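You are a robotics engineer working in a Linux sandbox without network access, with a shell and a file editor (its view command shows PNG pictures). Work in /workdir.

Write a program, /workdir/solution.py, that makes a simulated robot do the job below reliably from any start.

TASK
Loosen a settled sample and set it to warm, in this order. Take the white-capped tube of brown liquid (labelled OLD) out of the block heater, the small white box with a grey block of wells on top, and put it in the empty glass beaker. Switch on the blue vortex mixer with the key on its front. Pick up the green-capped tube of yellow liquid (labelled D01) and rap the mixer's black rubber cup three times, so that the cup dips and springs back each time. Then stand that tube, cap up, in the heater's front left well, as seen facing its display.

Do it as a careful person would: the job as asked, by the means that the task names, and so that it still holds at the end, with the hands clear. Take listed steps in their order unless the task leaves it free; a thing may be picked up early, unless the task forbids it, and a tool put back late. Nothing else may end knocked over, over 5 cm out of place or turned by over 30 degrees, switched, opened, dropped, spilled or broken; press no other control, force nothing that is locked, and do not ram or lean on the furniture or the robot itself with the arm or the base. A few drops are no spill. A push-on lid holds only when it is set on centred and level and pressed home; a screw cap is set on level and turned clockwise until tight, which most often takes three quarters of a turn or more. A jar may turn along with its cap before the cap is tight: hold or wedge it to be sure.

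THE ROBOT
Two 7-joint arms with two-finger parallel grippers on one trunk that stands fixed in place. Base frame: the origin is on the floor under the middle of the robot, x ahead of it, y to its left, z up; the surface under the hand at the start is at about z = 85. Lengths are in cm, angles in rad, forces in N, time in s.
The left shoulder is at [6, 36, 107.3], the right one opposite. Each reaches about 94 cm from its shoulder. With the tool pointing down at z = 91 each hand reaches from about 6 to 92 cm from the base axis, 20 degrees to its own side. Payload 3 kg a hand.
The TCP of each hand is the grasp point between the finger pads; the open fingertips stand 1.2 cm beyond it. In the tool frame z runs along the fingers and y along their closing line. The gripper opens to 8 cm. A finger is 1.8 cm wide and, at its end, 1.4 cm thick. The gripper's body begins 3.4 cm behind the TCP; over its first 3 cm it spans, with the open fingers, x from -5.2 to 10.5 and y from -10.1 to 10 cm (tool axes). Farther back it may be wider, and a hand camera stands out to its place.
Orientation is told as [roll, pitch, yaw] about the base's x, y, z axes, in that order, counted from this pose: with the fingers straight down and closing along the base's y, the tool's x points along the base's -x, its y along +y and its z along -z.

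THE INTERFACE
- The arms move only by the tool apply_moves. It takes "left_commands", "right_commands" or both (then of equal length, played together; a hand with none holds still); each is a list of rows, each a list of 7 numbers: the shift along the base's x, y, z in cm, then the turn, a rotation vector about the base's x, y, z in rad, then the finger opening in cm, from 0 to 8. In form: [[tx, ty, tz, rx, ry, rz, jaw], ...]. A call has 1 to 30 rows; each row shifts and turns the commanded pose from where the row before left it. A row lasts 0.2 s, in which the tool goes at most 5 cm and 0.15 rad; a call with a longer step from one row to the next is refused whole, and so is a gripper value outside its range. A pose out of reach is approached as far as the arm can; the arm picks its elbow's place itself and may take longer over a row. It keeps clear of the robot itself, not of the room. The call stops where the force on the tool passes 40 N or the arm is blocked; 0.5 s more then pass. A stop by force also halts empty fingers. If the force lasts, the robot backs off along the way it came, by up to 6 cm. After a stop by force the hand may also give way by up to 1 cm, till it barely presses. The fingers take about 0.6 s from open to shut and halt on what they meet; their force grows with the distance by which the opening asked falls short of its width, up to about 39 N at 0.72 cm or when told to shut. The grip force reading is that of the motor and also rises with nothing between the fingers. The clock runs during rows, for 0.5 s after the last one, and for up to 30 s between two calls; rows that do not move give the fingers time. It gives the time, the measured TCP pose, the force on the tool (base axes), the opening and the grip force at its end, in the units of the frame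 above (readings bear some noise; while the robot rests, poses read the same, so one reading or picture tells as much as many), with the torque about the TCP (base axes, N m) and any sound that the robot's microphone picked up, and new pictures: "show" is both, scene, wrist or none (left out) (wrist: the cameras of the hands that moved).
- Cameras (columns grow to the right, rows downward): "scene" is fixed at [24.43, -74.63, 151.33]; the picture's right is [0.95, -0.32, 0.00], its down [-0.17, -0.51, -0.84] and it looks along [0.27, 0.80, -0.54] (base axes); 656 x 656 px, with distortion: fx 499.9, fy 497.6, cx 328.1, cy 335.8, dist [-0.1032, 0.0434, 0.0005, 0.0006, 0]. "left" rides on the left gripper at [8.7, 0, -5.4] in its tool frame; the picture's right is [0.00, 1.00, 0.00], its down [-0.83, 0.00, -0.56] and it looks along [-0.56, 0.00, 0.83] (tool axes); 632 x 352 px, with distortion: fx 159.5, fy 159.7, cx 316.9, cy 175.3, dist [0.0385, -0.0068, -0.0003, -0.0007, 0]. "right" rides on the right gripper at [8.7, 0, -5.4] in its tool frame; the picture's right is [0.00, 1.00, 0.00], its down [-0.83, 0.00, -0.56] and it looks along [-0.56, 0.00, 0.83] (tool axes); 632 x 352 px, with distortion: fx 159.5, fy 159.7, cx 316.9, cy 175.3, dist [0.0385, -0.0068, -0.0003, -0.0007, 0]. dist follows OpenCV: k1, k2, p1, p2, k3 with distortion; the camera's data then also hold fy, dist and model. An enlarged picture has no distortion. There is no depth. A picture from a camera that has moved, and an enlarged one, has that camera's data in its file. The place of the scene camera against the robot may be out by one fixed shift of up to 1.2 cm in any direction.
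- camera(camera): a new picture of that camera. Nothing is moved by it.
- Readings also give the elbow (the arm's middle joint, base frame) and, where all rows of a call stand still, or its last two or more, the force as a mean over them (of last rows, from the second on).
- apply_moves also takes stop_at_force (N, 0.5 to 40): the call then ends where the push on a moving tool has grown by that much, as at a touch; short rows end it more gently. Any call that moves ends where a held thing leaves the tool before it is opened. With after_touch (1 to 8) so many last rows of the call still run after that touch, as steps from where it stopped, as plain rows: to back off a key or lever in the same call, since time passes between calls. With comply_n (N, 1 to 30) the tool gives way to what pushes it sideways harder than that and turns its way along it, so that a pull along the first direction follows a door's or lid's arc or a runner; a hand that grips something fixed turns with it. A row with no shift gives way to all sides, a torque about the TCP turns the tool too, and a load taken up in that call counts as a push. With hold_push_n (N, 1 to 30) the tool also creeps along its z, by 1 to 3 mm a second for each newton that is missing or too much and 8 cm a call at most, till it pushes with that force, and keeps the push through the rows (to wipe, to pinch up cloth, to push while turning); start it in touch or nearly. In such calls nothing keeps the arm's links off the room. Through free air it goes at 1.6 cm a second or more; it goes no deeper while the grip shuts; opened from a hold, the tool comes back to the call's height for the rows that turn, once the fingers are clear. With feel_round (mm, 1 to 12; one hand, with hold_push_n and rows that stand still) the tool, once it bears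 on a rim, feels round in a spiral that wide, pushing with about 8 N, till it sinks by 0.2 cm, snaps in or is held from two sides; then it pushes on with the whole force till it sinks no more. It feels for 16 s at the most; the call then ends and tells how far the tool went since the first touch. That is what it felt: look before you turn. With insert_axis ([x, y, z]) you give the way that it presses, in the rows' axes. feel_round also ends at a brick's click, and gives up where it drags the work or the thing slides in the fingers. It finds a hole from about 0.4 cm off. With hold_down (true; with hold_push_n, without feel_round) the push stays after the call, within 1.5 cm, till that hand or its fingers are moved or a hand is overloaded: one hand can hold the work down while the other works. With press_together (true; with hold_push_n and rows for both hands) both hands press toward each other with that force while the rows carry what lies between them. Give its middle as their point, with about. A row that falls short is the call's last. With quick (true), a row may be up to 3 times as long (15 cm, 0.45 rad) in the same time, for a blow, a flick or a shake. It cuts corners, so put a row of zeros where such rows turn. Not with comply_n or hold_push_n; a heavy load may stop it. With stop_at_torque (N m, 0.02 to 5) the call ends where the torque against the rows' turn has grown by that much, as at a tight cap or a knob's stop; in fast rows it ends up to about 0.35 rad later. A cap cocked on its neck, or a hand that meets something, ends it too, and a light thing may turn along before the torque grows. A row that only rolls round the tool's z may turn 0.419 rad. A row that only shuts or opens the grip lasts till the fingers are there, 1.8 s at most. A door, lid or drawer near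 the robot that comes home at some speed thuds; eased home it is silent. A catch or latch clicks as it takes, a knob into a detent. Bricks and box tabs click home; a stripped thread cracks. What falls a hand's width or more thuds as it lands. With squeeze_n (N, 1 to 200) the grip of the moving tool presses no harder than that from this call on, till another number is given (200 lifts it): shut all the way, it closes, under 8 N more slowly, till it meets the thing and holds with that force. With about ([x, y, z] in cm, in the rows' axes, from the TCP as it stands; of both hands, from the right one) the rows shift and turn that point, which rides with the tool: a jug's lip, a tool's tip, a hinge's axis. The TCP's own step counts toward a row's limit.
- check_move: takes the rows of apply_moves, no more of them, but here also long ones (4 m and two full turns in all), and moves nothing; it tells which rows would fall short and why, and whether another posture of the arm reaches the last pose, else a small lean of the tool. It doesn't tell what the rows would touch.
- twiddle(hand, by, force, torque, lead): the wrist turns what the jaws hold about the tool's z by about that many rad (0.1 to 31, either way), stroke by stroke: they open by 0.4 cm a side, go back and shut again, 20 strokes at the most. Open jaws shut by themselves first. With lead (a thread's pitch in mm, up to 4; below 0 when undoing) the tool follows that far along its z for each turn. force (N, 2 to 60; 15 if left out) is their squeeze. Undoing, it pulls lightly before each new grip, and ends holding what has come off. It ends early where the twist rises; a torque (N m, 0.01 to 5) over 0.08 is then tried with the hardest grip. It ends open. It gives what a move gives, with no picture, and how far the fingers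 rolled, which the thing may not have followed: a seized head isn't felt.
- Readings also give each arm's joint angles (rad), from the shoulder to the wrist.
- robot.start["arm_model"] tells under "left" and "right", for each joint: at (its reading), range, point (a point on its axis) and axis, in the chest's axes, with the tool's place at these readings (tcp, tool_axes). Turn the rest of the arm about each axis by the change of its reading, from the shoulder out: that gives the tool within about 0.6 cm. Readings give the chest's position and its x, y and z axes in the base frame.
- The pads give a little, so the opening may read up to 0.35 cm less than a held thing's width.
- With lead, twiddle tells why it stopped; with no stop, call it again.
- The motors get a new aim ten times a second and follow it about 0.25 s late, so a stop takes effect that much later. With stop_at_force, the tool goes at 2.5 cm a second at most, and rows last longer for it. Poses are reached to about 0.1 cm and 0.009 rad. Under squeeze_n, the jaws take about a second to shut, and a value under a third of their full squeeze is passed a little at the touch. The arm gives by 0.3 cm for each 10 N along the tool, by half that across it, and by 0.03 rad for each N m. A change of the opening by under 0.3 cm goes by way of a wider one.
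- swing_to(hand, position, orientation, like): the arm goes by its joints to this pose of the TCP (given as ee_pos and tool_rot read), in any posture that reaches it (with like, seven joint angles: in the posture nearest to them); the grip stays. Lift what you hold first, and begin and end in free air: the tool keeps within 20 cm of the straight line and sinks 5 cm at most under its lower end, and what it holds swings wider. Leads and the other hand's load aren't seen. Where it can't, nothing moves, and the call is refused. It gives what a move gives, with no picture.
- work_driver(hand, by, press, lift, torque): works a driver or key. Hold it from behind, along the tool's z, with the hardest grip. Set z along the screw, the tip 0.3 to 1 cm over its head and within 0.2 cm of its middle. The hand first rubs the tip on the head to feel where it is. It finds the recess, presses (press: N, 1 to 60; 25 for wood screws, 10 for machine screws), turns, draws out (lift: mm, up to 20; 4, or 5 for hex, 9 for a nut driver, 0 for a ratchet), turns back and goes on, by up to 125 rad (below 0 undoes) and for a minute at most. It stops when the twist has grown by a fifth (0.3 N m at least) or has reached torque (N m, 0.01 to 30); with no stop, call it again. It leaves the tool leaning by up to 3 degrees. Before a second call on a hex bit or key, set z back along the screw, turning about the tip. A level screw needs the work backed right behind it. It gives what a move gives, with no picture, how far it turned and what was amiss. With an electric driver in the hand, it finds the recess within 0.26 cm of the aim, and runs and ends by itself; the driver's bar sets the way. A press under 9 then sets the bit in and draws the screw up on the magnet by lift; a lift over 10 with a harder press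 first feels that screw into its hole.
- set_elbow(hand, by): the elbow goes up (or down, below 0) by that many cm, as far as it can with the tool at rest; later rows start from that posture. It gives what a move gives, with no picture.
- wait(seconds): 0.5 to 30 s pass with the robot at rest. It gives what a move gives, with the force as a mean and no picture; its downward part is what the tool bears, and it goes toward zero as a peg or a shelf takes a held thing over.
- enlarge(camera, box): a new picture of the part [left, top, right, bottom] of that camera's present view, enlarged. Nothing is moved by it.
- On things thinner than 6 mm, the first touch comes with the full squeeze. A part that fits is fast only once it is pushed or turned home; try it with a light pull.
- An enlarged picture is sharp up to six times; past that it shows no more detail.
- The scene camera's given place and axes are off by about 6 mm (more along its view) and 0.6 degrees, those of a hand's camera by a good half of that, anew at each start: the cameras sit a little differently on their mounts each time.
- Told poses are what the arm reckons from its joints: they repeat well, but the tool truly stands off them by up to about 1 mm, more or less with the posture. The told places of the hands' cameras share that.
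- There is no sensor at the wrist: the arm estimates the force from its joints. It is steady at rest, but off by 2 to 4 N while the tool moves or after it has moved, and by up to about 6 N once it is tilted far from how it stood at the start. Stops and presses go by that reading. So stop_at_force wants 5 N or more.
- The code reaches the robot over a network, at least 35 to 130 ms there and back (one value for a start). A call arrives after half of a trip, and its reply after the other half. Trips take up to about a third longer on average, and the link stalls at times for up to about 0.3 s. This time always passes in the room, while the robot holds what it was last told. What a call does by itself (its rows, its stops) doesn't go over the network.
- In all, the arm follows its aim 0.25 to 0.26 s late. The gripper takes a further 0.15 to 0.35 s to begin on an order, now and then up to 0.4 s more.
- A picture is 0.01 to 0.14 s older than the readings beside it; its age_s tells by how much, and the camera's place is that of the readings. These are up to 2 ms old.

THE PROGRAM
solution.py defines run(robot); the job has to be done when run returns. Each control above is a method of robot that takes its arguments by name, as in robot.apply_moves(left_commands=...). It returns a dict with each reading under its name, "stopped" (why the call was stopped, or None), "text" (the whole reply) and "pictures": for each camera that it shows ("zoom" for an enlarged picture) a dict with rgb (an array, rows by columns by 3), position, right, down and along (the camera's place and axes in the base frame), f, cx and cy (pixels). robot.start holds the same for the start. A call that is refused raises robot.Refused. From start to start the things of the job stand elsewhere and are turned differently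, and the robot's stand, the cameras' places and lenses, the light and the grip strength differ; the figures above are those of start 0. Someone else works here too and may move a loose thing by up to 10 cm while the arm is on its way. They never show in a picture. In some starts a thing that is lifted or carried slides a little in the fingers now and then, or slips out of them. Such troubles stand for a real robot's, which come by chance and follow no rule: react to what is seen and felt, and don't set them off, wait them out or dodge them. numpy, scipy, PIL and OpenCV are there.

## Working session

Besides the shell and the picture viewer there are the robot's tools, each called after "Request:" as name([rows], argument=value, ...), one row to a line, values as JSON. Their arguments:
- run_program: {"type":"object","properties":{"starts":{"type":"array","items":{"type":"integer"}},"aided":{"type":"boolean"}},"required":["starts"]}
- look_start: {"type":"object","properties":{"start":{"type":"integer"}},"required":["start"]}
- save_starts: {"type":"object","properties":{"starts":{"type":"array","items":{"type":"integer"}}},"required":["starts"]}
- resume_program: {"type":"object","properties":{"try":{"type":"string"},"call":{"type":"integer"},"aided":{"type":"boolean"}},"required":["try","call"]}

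Start 0 reads:
time_s: 0.0
left_ee_pos: [49.4, 16.23, 115.96]
left_tool_rot: [0.0, 0.0, 0.002]
left_wrist_force: [0.0, 0.0, 0.0]
left_torque: [0.0, 0.0, 0.0]
left_opening: 7.99
left_finger_force: 0.1
left_joint angles: [0.251, -0.267, 0.159, 2.129, 0.044, 1.276, 0.393]
left_elbow: [5.21, 34.89, 139.9]
right_ee_pos: [45.21, -29.44, 117.86]
right_tool_rot: [0.0, 0.0, 0.0]
right_wrist_force: [0.0, 0.0, 0.0]
right_torque: [0.0, 0.0, 0.0]
right_opening: 7.99
right_finger_force: 0.1
right_joint angles: [0.068, -0.515, 0.08, 2.304, 0.04, 1.351, 0.129]
right_elbow: [-2.39, -35.9, 138.9]
chest position: [-0.01, -0.01, 107.28]
chest axes: [[1.0, 0.0, 0.0], [0.0, 1.0, 0.0], [0.0, 0.0, 1.0]]
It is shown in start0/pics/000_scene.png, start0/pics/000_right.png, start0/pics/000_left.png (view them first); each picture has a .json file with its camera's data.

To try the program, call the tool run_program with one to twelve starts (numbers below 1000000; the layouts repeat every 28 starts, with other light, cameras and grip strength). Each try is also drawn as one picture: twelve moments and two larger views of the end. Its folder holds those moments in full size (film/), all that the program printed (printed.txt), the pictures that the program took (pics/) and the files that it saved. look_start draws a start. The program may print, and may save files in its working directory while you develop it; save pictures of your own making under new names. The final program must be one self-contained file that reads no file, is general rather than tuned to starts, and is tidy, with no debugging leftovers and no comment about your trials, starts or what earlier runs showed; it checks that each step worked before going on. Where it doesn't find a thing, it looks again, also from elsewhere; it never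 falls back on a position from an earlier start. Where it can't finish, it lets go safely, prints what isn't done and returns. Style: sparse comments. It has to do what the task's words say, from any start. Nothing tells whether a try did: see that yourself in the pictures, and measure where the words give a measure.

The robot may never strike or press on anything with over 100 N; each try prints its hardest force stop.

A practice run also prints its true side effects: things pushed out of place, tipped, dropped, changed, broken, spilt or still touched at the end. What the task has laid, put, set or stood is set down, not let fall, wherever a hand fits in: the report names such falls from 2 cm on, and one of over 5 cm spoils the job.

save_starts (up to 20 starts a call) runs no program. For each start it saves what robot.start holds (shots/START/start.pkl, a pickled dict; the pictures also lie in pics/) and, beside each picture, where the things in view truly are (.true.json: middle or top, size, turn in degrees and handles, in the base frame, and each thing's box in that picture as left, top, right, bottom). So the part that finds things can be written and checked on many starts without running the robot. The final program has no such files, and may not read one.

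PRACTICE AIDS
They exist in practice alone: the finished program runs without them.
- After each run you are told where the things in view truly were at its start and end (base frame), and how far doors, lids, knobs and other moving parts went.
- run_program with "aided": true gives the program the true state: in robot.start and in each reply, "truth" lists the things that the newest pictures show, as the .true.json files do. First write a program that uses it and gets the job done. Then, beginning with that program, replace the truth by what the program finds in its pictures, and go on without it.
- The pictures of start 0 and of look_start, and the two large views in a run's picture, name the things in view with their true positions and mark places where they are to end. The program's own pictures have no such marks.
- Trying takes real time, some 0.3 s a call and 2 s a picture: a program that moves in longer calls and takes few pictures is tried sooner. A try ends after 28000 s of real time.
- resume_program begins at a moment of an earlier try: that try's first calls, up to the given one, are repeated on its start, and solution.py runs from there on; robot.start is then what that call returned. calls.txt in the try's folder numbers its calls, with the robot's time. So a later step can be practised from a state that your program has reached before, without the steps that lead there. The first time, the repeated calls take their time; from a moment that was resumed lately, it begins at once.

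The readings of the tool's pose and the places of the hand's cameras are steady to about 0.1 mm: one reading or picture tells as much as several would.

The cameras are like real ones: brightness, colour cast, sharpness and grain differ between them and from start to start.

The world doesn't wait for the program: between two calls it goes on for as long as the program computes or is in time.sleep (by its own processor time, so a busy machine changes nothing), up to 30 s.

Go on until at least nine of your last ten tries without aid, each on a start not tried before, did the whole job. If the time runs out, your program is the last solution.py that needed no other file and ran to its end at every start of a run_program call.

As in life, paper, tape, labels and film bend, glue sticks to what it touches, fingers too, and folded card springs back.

```bash
cd /workdir; ls -laR . | head -50; cat start0/pics/*.json; nproc; free -g; python3 -c "import cv2, scipy, numpy; print(cv2.__version__, scipy.__version__, numpy.__version__)"
```

```text
.:
total 16
drwxr-xr-x  4 agent agent 4096 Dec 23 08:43 .
drwxr-xr-x 22 root  root  4096 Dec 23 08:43 ..
drwxr-xr-x  2 agent agent 4096 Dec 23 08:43 pics
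drwxr-xr-x  3 agent agent 4096 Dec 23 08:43 start0

./pics:
total 8
drwxr-xr-x 2 agent agent 4096 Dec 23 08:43 .
drwxr-xr-x 4 agent agent 4096 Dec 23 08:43 ..

./start0:
total 12
drwxr-xr-x 3 agent agent 4096 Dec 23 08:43 .
drwxr-xr-x 4 agent agent 4096 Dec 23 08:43 ..
drwxr-xr-x 2 agent agent 4096 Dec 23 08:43 pics

./start0/pics:
total 1240
drwxr-xr-x 2 agent agent   4096 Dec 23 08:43 .
drwxr-xr-x 3 agent agent   4096 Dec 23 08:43 ..
-rw-r--r-- 1 agent agent    273 Jan  1  1970 000_left.json
-rw-r--r-- 1 agent agent 329504 Jan  1  1970 000_left.png
-rw-r--r-- 1 agent agent    272 Jan  1  1970 000_right.json
-rw-r--r-- 1 agent agent 319440 Jan  1  1970 000_right.png
-rw-r--r-- 1 agent agent    270 Jan  1  1970 000_scene.json
-rw-r--r-- 1 agent agent 597185 Jan  1  1970 000_scene.png
{"position": [40.78, 16.22, 121.3], "right": [-0.0024, 1.0, -0.0006], "down": [0.8277, 0.0023, 0.5612], "along": [0.5612, 0.0008, -0.8277], "f": 159.5, "cx": 316.9, "cy": 175.3, "fy": 159.7, "dist": [0.0385, -0.0068, -0.0003, -0.0007, 0], "model": "radial", "age_s": 0.034}{"position": [36.55, -29.34, 123.17], "right": [-0.002, 1.0, -0.001], "down": [0.8273, 0.0022, 0.5617], "along": [0.5617, 0.0003, -0.8273], "f": 159.5, "cx": 316.9, "cy": 175.3, "fy": 159.7, "dist": [0.0385, -0.0068, -0.0003, -0.0007, 0], "model": "radial", "age_s": 0.02}{"position": [24.43, -74.63, 151.33], "right": [0.9474, -0.3202, 0.0], "down": [-0.172, -0.509, -0.8434], "along": [0.27, 0.799, -0.5373], "f": 499.9, "cx": 328.1, "cy": 335.8, "fy": 497.6, "dist": [-0.1032, 0.0434, 0.0005, 0.0006, 0], "model": "radial", "age_s": 0.022}2
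               total        used        free      shared  buff/cache   available
Mem:               3           0           3           0           0           3
Swap:              0           0           0
4.12.0 1.16.1 2.3.5
```

View /workdir/start0/pics/000_scene.png

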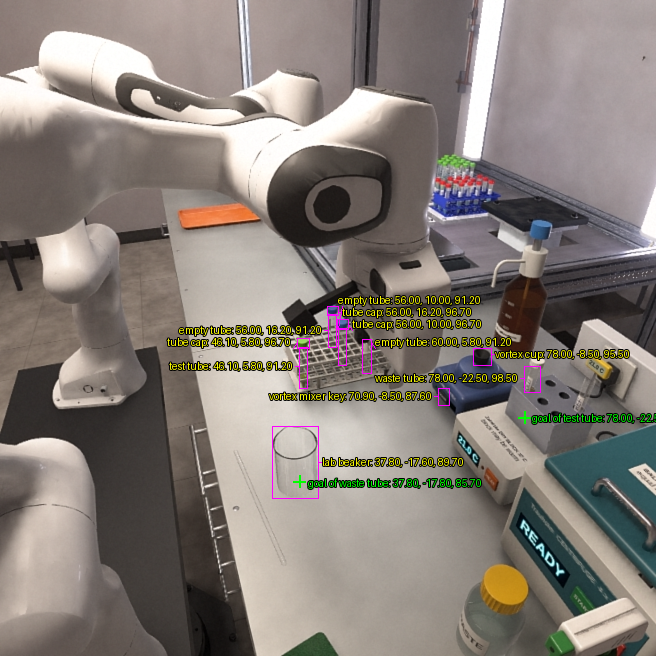

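View /workdir/start0/pics/000_right.png

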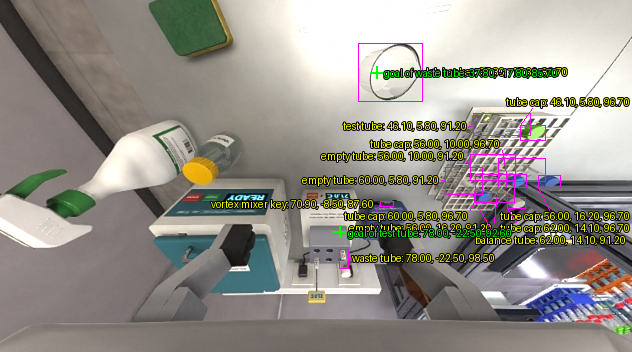

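View /workdir/start0/pics/000_left.png

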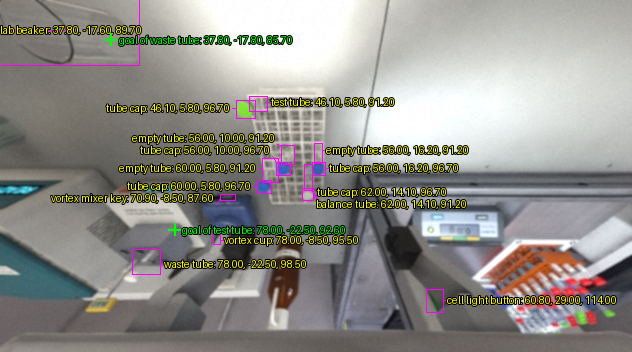

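Request:
save_starts(starts=[0,1,2,3,4,5,6,7,8,9,10,11,12,13])

```text
shots/0: start.pkl, pics/000_scene.true.json, pics/000_right.true.json, pics/000_left.true.json
shots/1: start.pkl, pics/000_scene.true.json, pics/000_right.true.json, pics/000_left.true.json
shots/2: start.pkl, pics/000_scene.true.json, pics/000_right.true.json, pics/000_left.true.json
shots/3: start.pkl, pics/000_scene.true.json, pics/000_right.true.json, pics/000_left.true.json
shots/4: start.pkl, pics/000_scene.true.json, pics/000_right.true.json, pics/000_left.true.json
shots/5: start.pkl, pics/000_scene.true.json, pics/000_right.true.json, pics/000_left.true.json
shots/6: start.pkl, pics/000_scene.true.json, pics/000_right.true.json, pics/000_left.true.json
shots/7: start.pkl, pics/000_scene.true.json, pics/000_right.true.json, pics/000_left.true.json
shots/8: start.pkl, pics/000_scene.true.json, pics/000_right.true.json, pics/000_left.true.json
shots/9: start.pkl, pics/000_scene.true.json, pics/000_right.true.json, pics/000_left.true.json
shots/10: start.pkl, pics/000_scene.true.json, pics/000_right.true.json, pics/000_left.true.json
shots/11: start.pkl, pics/000_scene.true.json, pics/000_right.true.json, pics/000_left.true.json
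shots/12: start.pkl, pics/000_scene.true.json, pics/000_right.true.json, pics/000_left.true.json
shots/13: start.pkl, pics/000_scene.true.json, pics/000_right.true.json, pics/000_left.true.json
```

```bash
cd /workdir; ls shots/0 shots/0/pics; cat shots/0/pics/000_scene.true.json; echo; cat shots/0/pics/000_right.true.json; echo; python3 -c "
import pickle
d=pickle.load(open('shots/0/start.pkl','rb'))
for k,v in d.items():
    if k=='pictures':
        for c,p in v.items(): print(c,{a:(b.shape if a=='rgb' else b) for a,b in p.items()})
    else: print(k,repr(v))
"
```

```text
shots/0:
pics
start.pkl

shots/0/pics:
000_left.json
000_left.png
000_left.true.json
000_right.json
000_right.png
000_right.true.json
000_scene.json
000_scene.png
000_scene.true.json
{"time_s": 0.0, "things": [{"name": "waste tube", "centre": [78.0, -22.5, 98.5], "size": [1.7, 1.7, 11.8], "yaw": -90.0, "tilt": 0, "foot_top_z": [92.6, 104.4], "box": [524, 366, 540, 392]}, {"name": "lab beaker", "centre": [37.8, -17.6, 89.7], "size": [7.5, 7.1, 9.5], "yaw": -85.0, "tilt": 0, "foot_top_z": [85.0, 94.5], "box": [272, 426, 318, 498]}, {"name": "vortex mixer key", "centre": [70.9, -8.5, 87.6], "handles": [[70.7, -8.5, 87.6]], "moves": "slides", "axis": [1.0, 0.0, 0.0], "now": -0.0, "shut_open": [0.0, 0.2], "box": [438, 388, 449, 405]}, {"name": "test tube", "centre": [46.1, 5.8, 91.2], "size": [1.7, 1.7, 11.8], "yaw": -90.0, "tilt": 0, "foot_top_z": [85.3, 97.1], "box": [299, 347, 307, 388]}, {"name": "vortex cup", "centre": [78.0, -8.5, 95.5], "moves": "slides", "axis": [0.0, 0.0, -1.0], "now": -0.0, "shut_open": [0.0, 0.3], "box": [473, 348, 491, 365]}, {"name": "front left heater well", "top": [78.0, -22.5, 92.6], "size": [1.8, 1.8], "yaw": -90.0}, {"name": "cell light button", "centre": [60.8, 29.0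, 114.0], "handles": [[60.6, 29.0, 114.0]], "moves": "slides", "axis": [1.0, 0.0, 0.0], "now": -0.0, "shut_open": [0.0, 0.2]}, {"name": "tube cap", "centre": [56.0, 16.2, 96.7], "size": [2.2, 2.2, 1.2], "yaw": -140.0, "tilt": 0, "foot_top_z": [96.1, 97.3], "box": [327, 306, 338, 315]}, {"name": "tube cap", "centre": [56.0, 10.0, 96.7], "size": [2.2, 2.2, 1.2], "yaw": -118.0, "tilt": 0, "foot_top_z": [96.1, 97.3], "box": [337, 319, 348, 329]}, {"name": "tube cap", "centre": [46.1, 5.8, 96.7], "size": [2.2, 2.2, 1.2], "yaw": -90.0, "tilt": 0, "foot_top_z": [96.1, 97.3], "box": [297, 338, 309, 348]}, {"name": "tube cap", "centre": [62.0, 14.1, 96.7], "size": [2.2, 2.2, 1.2], "yaw": -136.0, "tilt": 0, "foot_top_z": [96.1, 97.3]}, {"name": "tube cap", "centre": [60.0, 5.8, 96.7], "size": [2.2, 2.2, 1.2], "yaw": -43.0, "tilt": 0, "foot_top_z": [96.1, 97.3]}, {"name": "empty tube", "centre": [56.0, 16.2, 91.2], "size": [1.7, 1.7, 11.8], "yaw": -140.0, "tilt": 0, "foot_top_z": [85.3, 97.1], "box": [328, 314, 336, 347]}, {"name": "empty tube", "centre": [56.0, 10.0, 91.2], "size": [1.7, 1.7, 11.8], "yaw": -118.0, "tilt": 0, "foot_top_z": [85.3, 97.1], "box": [338, 328, 346, 365]}, {"name": "balance tube", "centre": [62.0, 14.1, 91.2], "size": [1.7, 1.7, 11.8], "yaw": -136.0, "tilt": 0, "foot_top_z": [85.3, 97.1]}, {"name": "empty tube", "centre": [60.0, 5.8, 91.2], "size": [1.7, 1.7, 11.8], "yaw": -43.0, "tilt": 0, "foot_top_z": [85.3, 97.1], "box": [362, 339, 371, 373]}]}
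{"time_s": 0.0, "things": [{"name": "waste tube", "centre": [78.0, -22.5, 98.5], "size": [1.7, 1.7, 11.8], "yaw": -90.0, "tilt": 0, "foot_top_z": [92.6, 104.4], "box": [339, 249, 348, 268]}, {"name": "lab beaker", "centre": [37.8, -17.6, 89.7], "size": [7.5, 7.1, 9.5], "yaw": -85.0, "tilt": 0, "foot_top_z": [85.0, 94.5], "box": [358, 43, 422, 101]}, {"name": "vortex mixer key", "centre": [70.9, -8.5, 87.6], "handles": [[70.7, -8.5, 87.6]], "moves": "slides", "axis": [1.0, 0.0, 0.0], "now": -0.0, "shut_open": [0.0, 0.2], "box": [380, 201, 393, 206]}, {"name": "test tube", "centre": [46.1, 5.8, 91.2], "size": [1.7, 1.7, 11.8], "yaw": -90.0, "tilt": 0, "foot_top_z": [85.3, 97.1], "box": [473, 113, 530, 135]}, {"name": "vortex cup", "centre": [78.0, -8.5, 95.5], "moves": "slides", "axis": [0.0, 0.0, -1.0], "now": -0.0, "shut_open": [0.0, 0.3]}, {"name": "front left heater well", "top": [78.0, -22.5, 92.6], "size": [1.8, 1.8], "yaw": -90.0}, {"name": "cell light button", "centre": [60.8, 29.0, 114.0], "handles": [[60.6, 29.0, 114.0]], "moves": "slides", "axis": [1.0, 0.0, 0.0], "now": -0.0, "shut_open": [0.0, 0.2]}, {"name": "tube cap", "centre": [56.0, 16.2, 96.7], "size": [2.2, 2.2, 1.2], "yaw": -140.0, "tilt": 0, "foot_top_z": [96.1, 97.3], "box": [538, 175, 560, 187]}, {"name": "tube cap", "centre": [56.0, 10.0, 96.7], "size": [2.2, 2.2, 1.2], "yaw": -118.0, "tilt": 0, "foot_top_z": [96.1, 97.3], "box": [506, 174, 526, 187]}, {"name": "tube cap", "centre": [46.1, 5.8, 96.7], "size": [2.2, 2.2, 1.2], "yaw": -90.0, "tilt": 0, "foot_top_z": [96.1, 97.3], "box": [520, 125, 545, 140]}, {"name": "tube cap", "centre": [62.0, 14.1, 96.7], "size": [2.2, 2.2, 1.2], "yaw": -136.0, "tilt": 0, "foot_top_z": [96.1, 97.3], "box": [507, 197, 525, 208]}, {"name": "tube cap", "centre": [60.0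, 5.8, 96.7], "size": [2.2, 2.2, 1.2], "yaw": -43.0, "tilt": 0, "foot_top_z": [96.1, 97.3], "box": [474, 191, 491, 201]}, {"name": "empty tube", "centre": [56.0, 16.2, 91.2], "size": [1.7, 1.7, 11.8], "yaw": -140.0, "tilt": 0, "foot_top_z": [85.3, 97.1], "box": [498, 158, 545, 181]}, {"name": "empty tube", "centre": [56.0, 10.0, 91.2], "size": [1.7, 1.7, 11.8], "yaw": -118.0, "tilt": 0, "foot_top_z": [85.3, 97.1], "box": [470, 154, 515, 180]}, {"name": "balance tube", "centre": [62.0, 14.1, 91.2], "size": [1.7, 1.7, 11.8], "yaw": -136.0, "tilt": 0, "foot_top_z": [85.3, 97.1], "box": [475, 174, 514, 202]}, {"name": "empty tube", "centre": [60.0, 5.8, 91.2], "size": [1.7, 1.7, 11.8], "yaw": -43.0, "tilt": 0, "foot_top_z": [85.3, 97.1], "box": [445, 167, 482, 194]}]}
stopped None
text 'time_s: 0.0\nleft_ee_pos: [49.4, 16.23, 115.96]\nleft_tool_rot: [0.0, 0.0, 0.002]\nleft_wrist_force: [0.0, 0.0, 0.0]\nleft_torque: [0.0, 0.0, 0.0]\nleft_opening: 7.99\nleft_finger_force: 0.1\nleft_joint angles: [0.251, -0.267, 0.159, 2.129, 0.044, 1.276, 0.393]\nleft_elbow: [5.21, 34.89, 139.9]\nright_ee_pos: [45.21, -29.44, 117.86]\nright_tool_rot: [0.0, 0.0, 0.0]\nright_wrist_force: [0.0, 0.0, 0.0]\nright_torque: [0.0, 0.0, 0.0]\nright_opening: 7.99\nright_finger_force: 0.1\nright_joint angles: [0.068, -0.515, 0.08, 2.304, 0.04, 1.351, 0.129]\nright_elbow: [-2.39, -35.9, 138.9]\nchest position: [-0.01, -0.01, 107.28]\nchest axes: [[1.0, 0.0, 0.0], [0.0, 1.0, 0.0], [0.0, 0.0, 1.0]]'
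time_s 0.0
left_ee_pos [49.4, 16.23, 115.96]
left_tool_rot [0.0, 0.0, 0.002]
left_wrist_force [0.0, 0.0, 0.0]
left_torque [0.0, 0.0, 0.0]
left_opening 7.99
left_finger_force 0.1
left_joint angles [0.251, -0.267, 0.159, 2.129, 0.044, 1.276, 0.393]
left_elbow [5.21, 34.89, 139.9]
right_ee_pos [45.21, -29.44, 117.86]
right_tool_rot [0.0, 0.0, 0.0]
right_wrist_force [0.0, 0.0, 0.0]
right_torque [0.0, 0.0, 0.0]
right_opening 7.99
right_finger_force 0.1
right_joint angles [0.068, -0.515, 0.08, 2.304, 0.04, 1.351, 0.129]
right_elbow [-2.39, -35.9, 138.9]
chest position [-0.01, -0.01, 107.28]
chest axes [[1.0, 0.0, 0.0], [0.0, 1.0, 0.0], [0.0, 0.0, 1.0]]
scene {'position': array([ 24.43, -74.63, 151.33]), 'right': array([ 0.9474, -0.3202,  0.    ]), 'down': array([-0.172 , -0.509 , -0.8434]), 'along': array([ 0.27  ,  0.799 , -0.5373]), 'f': 499.9, 'cx': 328.1, 'cy': 335.8, 'fy': 497.6, 'dist': array([-0.1032,  0.0434,  0.0005,  0.0006,  0.    ]), 'model': 'radial', 'age_s': 0.022, 'rgb': (656, 656, 3)}
right {'position': array([ 36.55, -29.34, 123.17]), 'right': array([-0.002,  1.   , -0.001]), 'down': array([0.8273, 0.0022, 0.5617]), 'along': array([ 5.617e-01,  3.000e-04, -8.273e-01]), 'f': 159.5, 'cx': 316.9, 'cy': 175.3, 'fy': 159.7, 'dist': array([ 0.0385, -0.0068, -0.0003, -0.0007,  0.    ]), 'model': 'radial', 'age_s': 0.02, 'rgb': (352, 632, 3)}
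left {'position': array([ 40.78,  16.22, 121.3 ]), 'right': array([-2.4e-03,  1.0e+00, -6.0e-04]), 'down': array([0.8277, 0.0023, 0.5612]), 'along': array([ 5.612e-01,  8.000e-04, -8.277e-01]), 'f': 159.5, 'cx': 316.9, 'cy': 175.3, 'fy': 159.7, 'dist': array([ 0.0385, -0.0068, -0.0003, -0.0007,  0.    ]), 'model': 'radial', 'age_s': 0.034, 'rgb': (352, 632, 3)}
arm_model {'left': {'at': [0.2515, -0.26651, 0.15813, 2.12913, 0.04311, 1.27671, 0.39287], 'range': [[-2.86234, 2.86234], [-1.72788, 1.72788], [-2.86234, 2.86234], [0.10472, 3.03687], [-2.86234, 2.86234], [-0.57596, 3.12414], [-3.64774, 2.07694]], 'point': [[6.0, 36.0, 0.0], [6.0, 36.0, 0.0], [-2.06, 38.07, 30.48], [5.23, 34.86, 32.63], [41.27, 19.59, 29.36], [41.27, 19.59, 29.36], [49.4, 16.23, 18.66]], 'axis': [[0.0, 0.0, -1.0], [0.2489, 0.9685, 0.0], [0.255, -0.0655, -0.9647], [0.393, 0.9186, 0.0415], [-0.8844, 0.3652, 0.2905], [0.3818, 0.9243, 0.0003], [0.0005, -0.0005, 1.0]], 'slides': [False, False, False, False, False, False, False], 'tcp': [49.39, 16.24, 8.66], 'tool_axes': [[-1.0, -0.0011, 0.0005], [-0.0011, 1.0, 0.0005], [-0.0005, 0.0005, -1.0]]}, 'right': {'at': [0.06824, -0.5147, 0.07941, 2.30349, 0.03997, 1.35176, 0.12898], 'range': [[-2.86234, 2.86234], [-1.72788, 1.72788], [-2.86234, 2.86234], [0.10472, 3.03687], [-2.86234, 2.86234], [-0.57596, 3.12414], [-3.64774, 2.07694]], 'point': [[6.0, -36.0, 0.0], [6.0, -36.0, 0.0], [-9.52, -37.06, 27.51], [-2.42, -35.92, 31.55], [36.48, -30.55, 31.25], [36.48, -30.55, 31.25], [45.21, -29.42, 20.55]], 'axis': [[0.0, 0.0, 1.0], [-0.0683, 0.9977, 0.0], [-0.4911, -0.0336, 0.8704], [-0.137, 0.9898, -0.0391], [0.968, 0.1254, -0.2174], [-0.1285, 0.9917, -0.0002], [0.0, -0.0002, -1.0]], 'slides': [False, False, False, False, False, False, False], 'tcp': [45.21, -29.42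, 10.55], 'tool_axes': [[-1.0, 0.0001, 0.0], [0.0001, 1.0, -0.0002], [0.0, -0.0002, -1.0]]}}
```

View /workdir/shots/0/pics/000_scene.png

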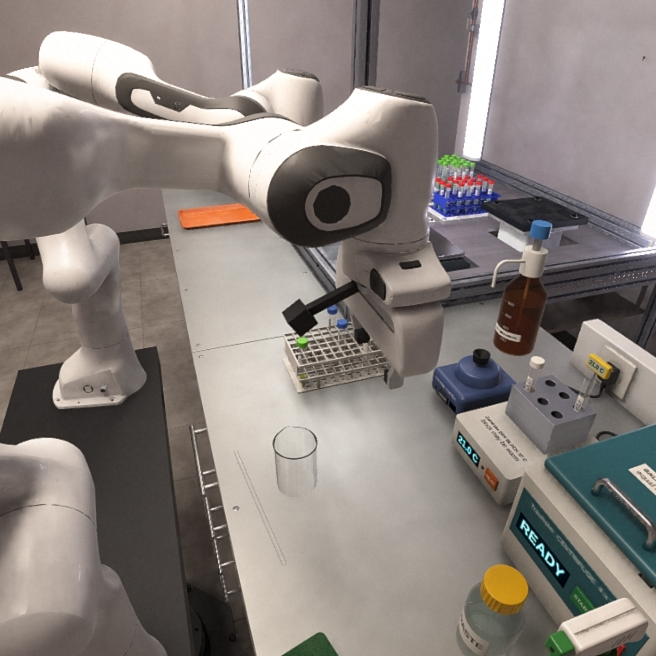

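Request:
save_starts(starts=[14,15,16,17,18,19,20,21,22,23,24,25,26,27])

```text
shots/14: start.pkl, pics/000_scene.true.json, pics/000_right.true.json, pics/000_left.true.json
shots/15: start.pkl, pics/000_scene.true.json, pics/000_right.true.json, pics/000_left.true.json
shots/16: start.pkl, pics/000_scene.true.json, pics/000_right.true.json, pics/000_left.true.json
shots/17: start.pkl, pics/000_scene.true.json, pics/000_right.true.json, pics/000_left.true.json
shots/18: start.pkl, pics/000_scene.true.json, pics/000_right.true.json, pics/000_left.true.json
shots/19: start.pkl, pics/000_scene.true.json, pics/000_right.true.json, pics/000_left.true.json
shots/20: start.pkl, pics/000_scene.true.json, pics/000_right.true.json, pics/000_left.true.json
shots/21: start.pkl, pics/000_scene.true.json, pics/000_right.true.json, pics/000_left.true.json
shots/22: start.pkl, pics/000_scene.true.json, pics/000_right.true.json, pics/000_left.true.json
shots/23: start.pkl, pics/000_scene.true.json, pics/000_right.true.json, pics/000_left.true.json
shots/24: start.pkl, pics/000_scene.true.json, pics/000_right.true.json, pics/000_left.true.json
shots/25: start.pkl, pics/000_scene.true.json, pics/000_right.true.json, pics/000_left.true.json
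shots/26: start.pkl, pics/000_scene.true.json, pics/000_right.true.json, pics/000_left.true.json
shots/27: start.pkl, pics/000_scene.true.json, pics/000_right.true.json, pics/000_left.true.json
```

```bash
cd /workdir; mkdir -p dev; cat > dev/tab.py <<'E'
import json,pickle,glob,numpy as np
for s in range(28):
    T={}
    for c in ['scene','left','right']:
        for t in json.load(open(f'shots/{s}/pics/000_{c}.true.json'))['things']:
            T[(t['name'],tuple(t.get('centre',t.get('top'))))]=t
    d=pickle.load(open(f'shots/{s}/start.pkl','rb'))
    print('---',s,'L',d['left_ee_pos'],d['left_tool_rot'],'R',d['right_ee_pos'],d['right_tool_rot'],'cam',d['pictures']['scene']['position'],d['pictures']['scene']['along'],d['pictures']['scene']['f'],d['pictures']['left']['f'], d['chest position'])
    print('   ', '; '.join(f"{n[:9]}{'K' if 'key' in n else ''} {list(p)} {t.get('yaw',t.get('axis'))}" for (n,p),t in T.items() if n not in('tube cap','empty tube','cell light button')))
E
python3 dev/tab.py
```

```text
--- 0 L [49.4, 16.23, 115.96] [0.0, 0.0, 0.002] R [45.21, -29.44, 117.86] [0.0, 0.0, 0.0] cam [ 24.43 -74.63 151.33] [ 0.27    0.799  -0.5373] 499.9 159.5 [-0.01, -0.01, 107.28]
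    waste tub [78.0, -22.5, 98.5] -90.0; lab beake [37.8, -17.6, 89.7] -85.0; vortex miK [70.9, -8.5, 87.6] [1.0, 0.0, 0.0]; test tube [46.1, 5.8, 91.2] -90.0; vortex cu [78.0, -8.5, 95.5] [0.0, 0.0, -1.0]; front lef [78.0, -22.5, 92.6] -90.0; balance t [62.0, 14.1, 91.2] -136.0
--- 1 L [58.73, 9.94, 118.84] [0.0, 0.002, 0.002] R [61.69, -29.63, 123.98] [0.0, 0.0, 0.0] cam [  33.85 -107.57  169.8 ] [ 0.159   0.8375 -0.5227] 799.7 159.5 [-0.0, -0.0, 107.28]
    waste tub [78.0, -22.5, 98.5] -90.0; lab beake [40.2, -12.1, 89.7] -79.0; vortex miK [70.9, -8.5, 87.6] [1.0, 0.0, 0.0]; test tube [46.1, 5.8, 91.2] -90.0; vortex cu [78.0, -8.5, 95.5] [0.0, 0.0, -1.0]; front lef [78.0, -22.5, 92.6] -90.0; stem ther [82.9, -29.5, 101.4] -90.0
--- 2 L [48.39, 22.21, 116.68] [0.0, 0.0, 0.0] R [58.06, -16.75, 126.33] [0.0, 0.0, 0.0] cam [ 46.16 -94.04 169.61] [ 0.0951  0.8204 -0.5638] 799.7 159.5 [-0.0, 0.0, 107.3]
    waste tub [83.0, -7.5, 98.5] -90.0; lab beake [56.1, -15.7, 89.7] -61.0; vortex miK [75.9, 6.5, 87.6] [1.0, 0.0, 0.0]; test tube [51.1, 20.8, 91.2] -90.0; vortex cu [83.0, 6.5, 95.5] [0.0, 0.0, -1.0]; front lef [83.0, -7.5, 92.6] -90.0; test-tube [62.0, 26.0, 88.5] -90.0
--- 3 L [54.45, 8.27, 119.7] [0.0, 0.0, -0.002] R [48.69, -26.69, 124.85] [0.0, 0.0, 0.0] cam [ 24.19 -66.45 160.44] [ 0.2994  0.7091 -0.6384] 515.1 159.5 [0.01, -0.02, 107.3]
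    waste tub [78.0, -22.5, 98.5] -90.0; lab beake [40.7, -16.5, 89.7] -93.0; vortex miK [70.9, -8.5, 87.6] [1.0, 0.0, 0.0]; test tube [46.1, 5.8, 91.2] -90.0; vortex cu [78.0, -8.5, 95.5] [0.0, 0.0, -1.0]; front lef [78.0, -22.5, 92.6] -90.0; balance t [62.0, 14.1, 91.2] -136.0
--- 4 L [47.69, 8.94, 121.33] [0.002, 0.0, -0.004] R [52.55, -38.75, 122.17] [0.0, 0.0, 0.002] cam [ 39.28 -84.55 153.99] [ 0.153   0.791  -0.5923] 651.1 159.5 [0.02, -0.01, 107.29]
    waste tub [78.0, -22.5, 98.5] -90.0; lab beake [54.8, -38.7, 89.7] -23.0; vortex miK [70.9, -8.5, 87.6] [1.0, 0.0, 0.0]; test tube [46.1, 5.8, 91.2] -90.0; vortex cu [78.0, -8.5, 95.5] [0.0, 0.0, -1.0]; front lef [78.0, -22.5, 92.6] -90.0; bottle ca [53.0, -51.0, 97.6] -90.0; spray bot [48.3, -62.0, 107.5] [0.0, -1.0, 0.0]
--- 5 L [50.36, 15.19, 116.06] [0.0, 0.0, -0.002] R [46.64, -28.8, 118.0] [0.0, 0.0, 0.0] cam [ 69.81 -72.63 200.43] [-0.1324  0.5694 -0.8114] 799.7 159.5 [-0.01, -0.01, 107.29]
    waste tub [78.0, -22.5, 98.5] -90.0; lab beake [53.8, -5.0, 89.7] 113.0; vortex miK [70.9, -8.5, 87.6] [1.0, 0.0, 0.0]; test tube [46.1, 5.8, 91.2] -90.0; vortex cu [78.0, -8.5, 95.5] [0.0, 0.0, -1.0]; front lef [78.0, -22.5, 92.6] -90.0; balance t [62.0, 14.1, 91.2] -136.0; test-tube [57.0, 11.0, 88.5] -90.0
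--- 6 L [48.56, 16.97, 119.94] [-0.002, 0.0, 0.004] R [47.37, -21.69, 118.28] [0.002, 0.0, 0.0] cam [ 30.44 -61.99 161.5 ] [ 0.2896  0.708  -0.6441] 536.0 159.5 [-0.0, -0.01, 107.31]
    waste tub [78.0, -22.5, 98.5] -90.0; lab beake [50.1, -4.1, 89.7] 82.0; vortex miK [70.9, -8.5, 87.6] [1.0, 0.0, 0.0]; test tube [46.1, 5.8, 91.2] -90.0; vortex cu [78.0, -8.5, 95.5] [0.0, 0.0, -1.0]; front lef [78.0, -22.5, 92.6] -90.0; balance t [62.0, 14.1, 91.2] -136.0
--- 7 L [47.7, 8.77, 125.65] [0.0, 0.0, 0.0] R [50.83, -30.53, 124.03] [0.0, -0.002, -0.001] cam [ 25.91 -78.46 160.51] [ 0.2685  0.7175 -0.6427] 626.1 159.5 [0.01, 0.0, 107.28]
    waste tub [78.0, -22.5, 98.5] -90.0; lab beake [51.4, -41.1, 89.7] -39.0; vortex miK [70.9, -8.5, 87.6] [1.0, 0.0, 0.0]; test tube [46.1, 5.8, 91.2] -90.0; vortex cu [78.0, -8.5, 95.5] [0.0, 0.0, -1.0]; front lef [78.0, -22.5, 92.6] -90.0; bottle ca [53.0, -51.0, 97.6] -90.0; spray bot [48.3, -62.0, 107.5] [0.0, -1.0, 0.0]
--- 8 L [47.65, 9.2, 123.23] [0.0, 0.0, 0.0] R [51.73, -46.52, 119.6] [0.0, 0.0, 0.0] cam [ 70.05 -66.4  171.89] [-0.1443  0.6029 -0.7847] 754.3 159.5 [0.01, -0.01, 107.33]
    waste tub [78.0, -27.5, 98.5] -90.0; lab beake [52.2, -34.3, 89.7] -118.0; vortex miK [70.9, -13.5, 87.6] [1.0, 0.0, 0.0]; test tube [46.1, 0.8, 91.2] -90.0; vortex cu [78.0, -13.5, 95.5] [0.0, 0.0, -1.0]; front lef [78.0, -27.5, 92.6] -90.0; bottle ca [53.0, -56.0, 97.6] -90.0; spray bot [48.3, -67.0, 107.5] [0.0, -1.0, 0.0]; waste bot [53.0, -56.0, 91.7] -90.0; centrifugK [62.8, -59.5, 94.0] [1.0, 0.0, 0.0]
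--- 9 L [59.63, 9.07, 121.83] [0.0, 0.0, 0.0] R [58.92, -33.73, 119.67] [0.0, 0.0, -0.002] cam [ 81.78  33.42 163.35] [-0.2948 -0.6751 -0.6763] 710.4 159.5 [0.01, -0.01, 107.29]
    waste tub [78.0, -22.5, 98.5] -90.0; lab beake [41.5, -36.5, 89.7] 19.0; vortex miK [70.9, -8.5, 87.6] [1.0, 0.0, 0.0]; test tube [46.1, 5.8, 91.2] -90.0; vortex cu [78.0, -8.5, 95.5] [0.0, 0.0, -1.0]; front lef [78.0, -22.5, 92.6] -90.0; stem ther [82.9, -29.5, 101.4] -90.0; bottle ca [53.0, -51.0, 97.6] -90.0; centrifug [77.8, -51.0, 102.8] [0.0, 1.0, 0.0]
--- 10 L [47.42, 9.89, 121.66] [0.002, 0.003, 0.0] R [52.56, -24.13, 119.76] [-0.002, -0.002, -0.004] cam [ 38.08 -72.41 152.  ] [ 0.2031  0.7877 -0.5816] 549.0 159.5 [-0.01, 0.0, 107.31]
    waste tub [83.0, -17.5, 98.5] -90.0; lab beake [51.1, -25.1, 89.7] -155.0; vortex miK [75.9, -3.5, 87.6] [1.0, 0.0, 0.0]; test tube [51.1, 10.8, 91.2] -90.0; vortex cu [83.0, -3.5, 95.5] [0.0, 0.0, -1.0]; front lef [83.0, -17.5, 92.6] -90.0; bottle ca [58.0, -46.0, 97.6] -90.0; spray bot [53.3, -57.0, 107.5] [0.0, -1.0, 0.0]
--- 11 L [50.54, 25.14, 122.88] [0.0, 0.0, 0.0] R [56.72, -20.56, 122.49] [0.0, 0.0, 0.0] cam [  15.62 -115.12  204.16] [ 0.2591  0.7231 -0.6403] 799.7 159.5 [-0.02, -0.01, 107.29]
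    waste tub [78.0, -12.5, 98.5] -90.0; lab beake [52.3, -19.2, 89.7] 60.0; vortex miK [70.9, 1.5, 87.6] [1.0, 0.0, 0.0]; test tube [46.1, 15.8, 91.2] -90.0; vortex cu [78.0, 1.5, 95.5] [0.0, 0.0, -1.0]; front lef [78.0, -12.5, 92.6] -90.0; stem ther [82.9, -19.5, 101.4] -90.0; bottle ca [53.0, -41.0, 97.6] -90.0
--- 12 L [55.39, 18.0, 125.8] [0.0, 0.0, 0.0] R [47.31, -31.63, 119.9] [0.0, 0.0, 0.0] cam [ 68.4  -56.36 168.95] [-0.0863  0.5589 -0.8248] 718.2 159.5 [0.01, 0.01, 107.29]
    waste tub [78.0, -22.5, 98.5] -90.0; lab beake [51.0, -31.9, 89.7] -158.0; vortex miK [70.9, -8.5, 87.6] [1.0, 0.0, 0.0]; test tube [46.1, 5.8, 91.2] -90.0; vortex cu [78.0, -8.5, 95.5] [0.0, 0.0, -1.0]; front lef [78.0, -22.5, 92.6] -90.0; bottle ca [53.0, -51.0, 97.6] -90.0; spray bot [48.3, -62.0, 107.5] [0.0, -1.0, 0.0]; balance t [62.0, 14.1, 91.2] -136.0
--- 13 L [47.48, 22.95, 121.18] [0.0, 0.0, 0.0] R [58.98, -24.61, 117.69] [0.0, 0.0, 0.0] cam [ 83.27  34.79 169.88] [-0.3153 -0.5521 -0.7718] 775.5 159.5 [0.01, -0.01, 107.3]
    waste tub [78.0, -12.5, 98.5] -90.0; lab beake [53.6, -15.5, 89.7] -4.0; vortex miK [70.9, 1.5, 87.6] [1.0, 0.0, 0.0]; test tube [46.1, 15.8, 91.2] -90.0; vortex cu [78.0, 1.5, 95.5] [0.0, 0.0, -1.0]; front lef [78.0, -12.5, 92.6] -90.0; bottle ca [53.0, -41.0, 97.6] -90.0; stem ther [82.9, -19.5, 101.4] -90.0; centrifug [77.8, -41.0, 102.8] [0.0, 1.0, 0.0]
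--- 14 L [52.78, 15.15, 118.07] [0.0, 0.0, -0.002] R [46.15, -27.47, 115.65] [0.0, 0.0, 0.0] cam [ 32.11 -78.45 158.62] [ 0.2104  0.7194 -0.6619] 604.3 159.5 [0.0, -0.01, 107.29]
    waste tub [78.0, -22.5, 98.5] -90.0; lab beake [47.0, -41.6, 89.7] 106.0; vortex miK [70.9, -8.5, 87.6] [1.0, 0.0, 0.0]; test tube [46.1, 5.8, 91.2] -90.0; vortex cu [78.0, -8.5, 95.5] [0.0, 0.0, -1.0]; front lef [78.0, -22.5, 92.6] -90.0; balance t [62.0, 14.1, 91.2] -136.0
--- 15 L [46.14, 15.0, 120.4] [0.0, 0.0, 0.0] R [53.83, -43.36, 122.17] [0.0, 0.0, 0.0] cam [ 93.66  12.78 167.49] [-0.523  -0.3891 -0.7583] 616.8 159.5 [0.01, 0.01, 107.3]
    waste tub [78.0, -22.5, 98.5] -90.0; lab beake [39.8, -28.0, 89.7] 52.0; vortex miK [70.9, -8.5, 87.6] [1.0, 0.0, 0.0]; test tube [46.1, 5.8, 91.2] -90.0; vortex cu [78.0, -8.5, 95.5] [0.0, 0.0, -1.0]; front lef [78.0, -22.5, 92.6] -90.0; spray bot [48.3, -62.0, 107.5] [0.0, -1.0, 0.0]; bottle ca [53.0, -51.0, 97.6] -90.0; centrifugK [62.8, -54.5, 94.0] [1.0, 0.0, 0.0]
--- 16 L [45.91, 15.74, 124.42] [0.0, 0.0, 0.0] R [55.71, -33.49, 123.87] [0.0, 0.0, 0.0] cam [ 53.71  50.56 160.42] [-0.0693 -0.7489 -0.659 ] 540.9 159.5 [-0.0, 0.0, 107.31]
    waste tub [78.0, -22.5, 98.5] -90.0; lab beake [51.0, -17.0, 89.7] -34.0; vortex miK [70.9, -8.5, 87.6] [1.0, 0.0, 0.0]; test tube [46.1, 5.8, 91.2] -90.0; vortex cu [78.0, -8.5, 95.5] [0.0, 0.0, -1.0]; front lef [78.0, -22.5, 92.6] -90.0; bottle ca [53.0, -51.0, 97.6] -90.0; stem ther [82.9, -29.5, 101.4] -90.0; spray bot [48.3, -62.0, 107.5] [0.0, -1.0, 0.0]
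--- 17 L [50.74, 10.96, 123.81] [0.0, -0.002, 0.002] R [49.96, -29.68, 116.41] [-0.002, 0.002, 0.0] cam [  37.57 -126.24  216.34] [ 0.0719  0.6945 -0.7159] 799.7 159.5 [-0.01, 0.0, 107.3]
    waste tub [78.0, -22.5, 98.5] -90.0; lab beake [43.7, -36.0, 89.7] -95.0; vortex miK [70.9, -8.5, 87.6] [1.0, 0.0, 0.0]; test tube [46.1, 5.8, 91.2] -90.0; vortex cu [78.0, -8.5, 95.5] [0.0, 0.0, -1.0]; front lef [78.0, -22.5, 92.6] -90.0; bottle ca [53.0, -51.0, 97.6] -90.0; heater keK [66.9, -30.7, 88.8] [1.0, 0.0, 0.0]
--- 18 L [51.06, 13.08, 125.63] [0.0, 0.0, 0.0] R [52.92, -43.13, 122.31] [0.0, 0.002, 0.002] cam [ 39.04  52.42 149.77] [ 0.0978 -0.8425 -0.5297] 565.9 159.5 [0.01, -0.0, 107.3]
    waste tub [78.0, -27.5, 98.5] -90.0; lab beake [43.4, -12.5, 89.7] 120.0; vortex miK [70.9, -13.5, 87.6] [1.0, 0.0, 0.0]; test tube [46.1, 0.8, 91.2] -90.0; vortex cu [78.0, -13.5, 95.5] [0.0, 0.0, -1.0]; front lef [78.0, -27.5, 92.6] -90.0; bottle ca [53.0, -56.0, 97.6] -90.0; spray bot [48.3, -67.0, 107.5] [0.0, -1.0, 0.0]; centrifugK [62.8, -59.5, 94.0] [1.0, 0.0, 0.0]; centrifug [77.8, -56.0, 102.8] [0.0, 1.0, 0.0]
--- 19 L [49.9, 18.03, 125.53] [0.0, 0.0, 0.0] R [55.06, -38.11, 122.05] [0.0, 0.0, 0.0] cam [  8.9  -61.24 146.53] [ 0.5755  0.6485 -0.4983] 680.8 159.5 [0.02, -0.02, 107.3]
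    waste tub [83.0, -22.5, 98.5] -90.0; lab beake [52.3, -14.3, 89.7] -154.0; vortex miK [75.9, -8.5, 87.6] [1.0, 0.0, 0.0]; test tube [51.1, 5.8, 91.2] -90.0; vortex cu [83.0, -8.5, 95.5] [0.0, 0.0, -1.0]; front lef [83.0, -22.5, 92.6] -90.0; bottle ca [58.0, -51.0, 97.6] -90.0; spray bot [53.3, -62.0, 107.5] [0.0, -1.0, 0.0]; waste bot [58.0, -51.0, 91.7] -90.0; centrifugK [67.8, -54.5, 94.0] [1.0, 0.0, 0.0]
--- 20 L [61.28, 29.1, 116.44] [0.0, 0.0, 0.0] R [47.41, -10.34, 125.45] [0.0, 0.0, 0.0] cam [   4.96 -101.27  213.31] [ 0.2753  0.6725 -0.687 ] 799.7 159.5 [-0.0, -0.01, 107.3]
    waste tub [78.0, -2.5, 98.5] -90.0; lab beake [56.9, -19.6, 89.7] 67.0; vortex miK [70.9, 11.5, 87.6] [1.0, 0.0, 0.0]; test tube [46.1, 25.8, 91.2] -90.0; vortex cu [78.0, 11.5, 95.5] [0.0, 0.0, -1.0]; front lef [78.0, -2.5, 92.6] -90.0; balance t [62.0, 34.1, 91.2] -136.0
--- 21 L [51.12, 15.83, 117.79] [0.0, 0.0, 0.0] R [56.07, -20.56, 124.92] [-0.002, 0.0, 0.002] cam [  8.43 -83.21 175.7 ] [ 0.4853  0.6652 -0.5674] 799.7 159.5 [-0.01, 0.0, 107.33]
    waste tub [83.0, -17.5, 98.5] -90.0; lab beake [50.8, -1.6, 89.7] -84.0; vortex miK [75.9, -3.5, 87.6] [1.0, 0.0, 0.0]; test tube [51.1, 10.8, 91.2] -90.0; vortex cu [83.0, -3.5, 95.5] [0.0, 0.0, -1.0]; front lef [83.0, -17.5, 92.6] -90.0; balance t [67.0, 19.1, 91.2] -136.0
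--- 22 L [59.31, 9.1, 122.53] [0.0, 0.0, 0.0] R [45.26, -27.3, 121.8] [0.003, 0.002, 0.0] cam [ 35.29 -73.48 153.95] [ 0.2163  0.7693 -0.6011] 575.7 159.5 [0.01, 0.0, 107.31]
    waste tub [78.0, -22.5, 98.5] -90.0; lab beake [53.3, -27.3, 89.7] -103.0; vortex miK [70.9, -8.5, 87.6] [1.0, 0.0, 0.0]; test tube [46.1, 5.8, 91.2] -90.0; vortex cu [78.0, -8.5, 95.5] [0.0, 0.0, -1.0]; front lef [78.0, -22.5, 92.6] -90.0; balance t [62.0, 14.1, 91.2] -136.0
--- 23 L [47.01, 12.11, 118.94] [0.0, 0.0, 0.0] R [48.42, -29.62, 118.04] [0.0, 0.0, -0.002] cam [  21.43 -102.43  171.4 ] [ 0.2646  0.7756 -0.5731] 796.7 159.5 [0.0, 0.01, 107.31]
    waste tub [78.0, -27.5, 98.5] -90.0; lab beake [50.6, -27.8, 89.7] 4.0; vortex miK [70.9, -13.5, 87.6] [1.0, 0.0, 0.0]; test tube [46.1, 0.8, 91.2] -90.0; vortex cu [78.0, -13.5, 95.5] [0.0, 0.0, -1.0]; front lef [78.0, -27.5, 92.6] -90.0; balance t [62.0, 9.1, 91.2] -136.0
--- 24 L [47.81, 26.83, 121.92] [0.0, 0.0, 0.0] R [61.56, -16.53, 118.39] [0.0, 0.0, 0.002] cam [ 48.64  55.6  164.79] [ 0.2095 -0.6689 -0.7132] 613.0 159.5 [-0.01, 0.01, 107.28]
    waste tub [93.0, -7.5, 98.5] -90.0; lab beake [63.2, -18.8, 89.7] -135.0; vortex miK [85.9, 6.5, 87.6] [1.0, 0.0, 0.0]; test tube [61.1, 20.8, 91.2] -90.0; vortex cu [93.0, 6.5, 95.5] [0.0, 0.0, -1.0]; front lef [93.0, -7.5, 92.6] -90.0; bottle ca [68.0, -36.0, 97.6] -90.0; spray bot [63.3, -47.0, 107.5] [0.0, -1.0, 0.0]; waste bot [68.0, -36.0, 91.7] -90.0; heater keK [81.9, -15.7, 88.8] [1.0, 0.0, 0.0]; centrifugK [77.8, -39.5, 94.0] [1.0, 0.0, 0.0]
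--- 25 L [46.81, 12.78, 122.46] [0.0, 0.0, 0.0] R [51.32, -33.58, 122.79] [0.0, 0.0, 0.0] cam [ 35.53 -80.03 150.23] [ 0.1222  0.8235 -0.5539] 481.7 159.5 [0.01, -0.01, 107.3]
    waste tub [78.0, -22.5, 98.5] -90.0; lab beake [37.8, -28.1, 89.7] -88.0; vortex miK [70.9, -8.5, 87.6] [1.0, 0.0, 0.0]; test tube [46.1, 5.8, 91.2] -90.0; vortex cu [78.0, -8.5, 95.5] [0.0, 0.0, -1.0]; front lef [78.0, -22.5, 92.6] -90.0; bottle ca [53.0, -51.0, 97.6] -90.0; spray bot [48.3, -62.0, 107.5] [0.0, -1.0, 0.0]
--- 26 L [51.33, 4.02, 126.58] [0.0, 0.0, 0.0] R [47.25, -36.7, 120.61] [0.0, 0.0, 0.0] cam [ 37.9   51.67 152.16] [ 0.1244 -0.825  -0.5512] 597.7 159.5 [-0.0, -0.0, 107.28]
    waste tub [78.0, -27.5, 98.5] -90.0; lab beake [42.1, -29.9, 89.7] -65.0; vortex miK [70.9, -13.5, 87.6] [1.0, 0.0, 0.0]; test tube [46.1, 0.8, 91.2] -90.0; vortex cu [78.0, -13.5, 95.5] [0.0, 0.0, -1.0]; front lef [78.0, -27.5, 92.6] -90.0; bottle ca [53.0, -56.0, 97.6] -90.0; spray bot [48.3, -67.0, 107.5] [0.0, -1.0, 0.0]
--- 27 L [55.12, 35.24, 117.61] [0.0, 0.0, 0.0] R [63.12, -24.78, 125.74] [0.0, 0.0, 0.0] cam [ 41.82 103.13 165.31] [ 0.1064 -0.8576 -0.5032] 799.7 159.5 [-0.0, -0.01, 107.29]
    waste tub [83.0, -7.5, 98.5] -90.0; lab beake [52.2, -4.2, 89.7] 138.0; vortex miK [75.9, 6.5, 87.6] [1.0, 0.0, 0.0]; test tube [51.1, 20.8, 91.2] -90.0; vortex cu [83.0, 6.5, 95.5] [0.0, 0.0, -1.0]; front lef [83.0, -7.5, 92.6] -90.0; balance t [67.0, 29.1, 91.2] -136.0; spray bot [53.3, -47.0, 107.5] [0.0, -1.0, 0.0]
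```

```bash
cd /workdir; cat > dev/mont.py <<'E'
import cv2,sys,numpy as np
def mont(files,out,cols,scale=1.0,labels=None):
    ims=[cv2.imread(f) if isinstance(f,str) else f for f in files]
    ims=[cv2.resize(i,None,fx=scale,fy=scale,interpolation=cv2.INTER_AREA if scale<1 else cv2.INTER_CUBIC) for i in ims]
    h=max(i.shape[0] for i in ims);w=max(i.shape[1] for i in ims)
    rows=(len(ims)+cols-1)//cols
    M=np.zeros((rows*h,cols*w,3),np.uint8)
    for k,i in enumerate(ims):
        i=i.copy()
        if labels: cv2.putText(i,str(labels[k]),(4,18),0,0.6,(0,255,255),2)
        M[k//cols*h:k//cols*h+i.shape[0],k%cols*w:k%cols*w+i.shape[1]]=i
    cv2.imwrite(out,M)
if __name__=='__main__':
    mont(sys.argv[4:],sys.argv[1],int(sys.argv[2]),float(sys.argv[3]),[f.split('/')[-1][:-4] for f in sys.argv[4:]])
E
cd dev; python3 -c "
from mont import mont
for k in range(3):
    r=list(range(1+9*k,10+9*k))
    mont([f'../shots/{s}/pics/000_scene.png' for s in r],f'm{k}.png',3,0.85,r)
"
```

```text
(no output)
```

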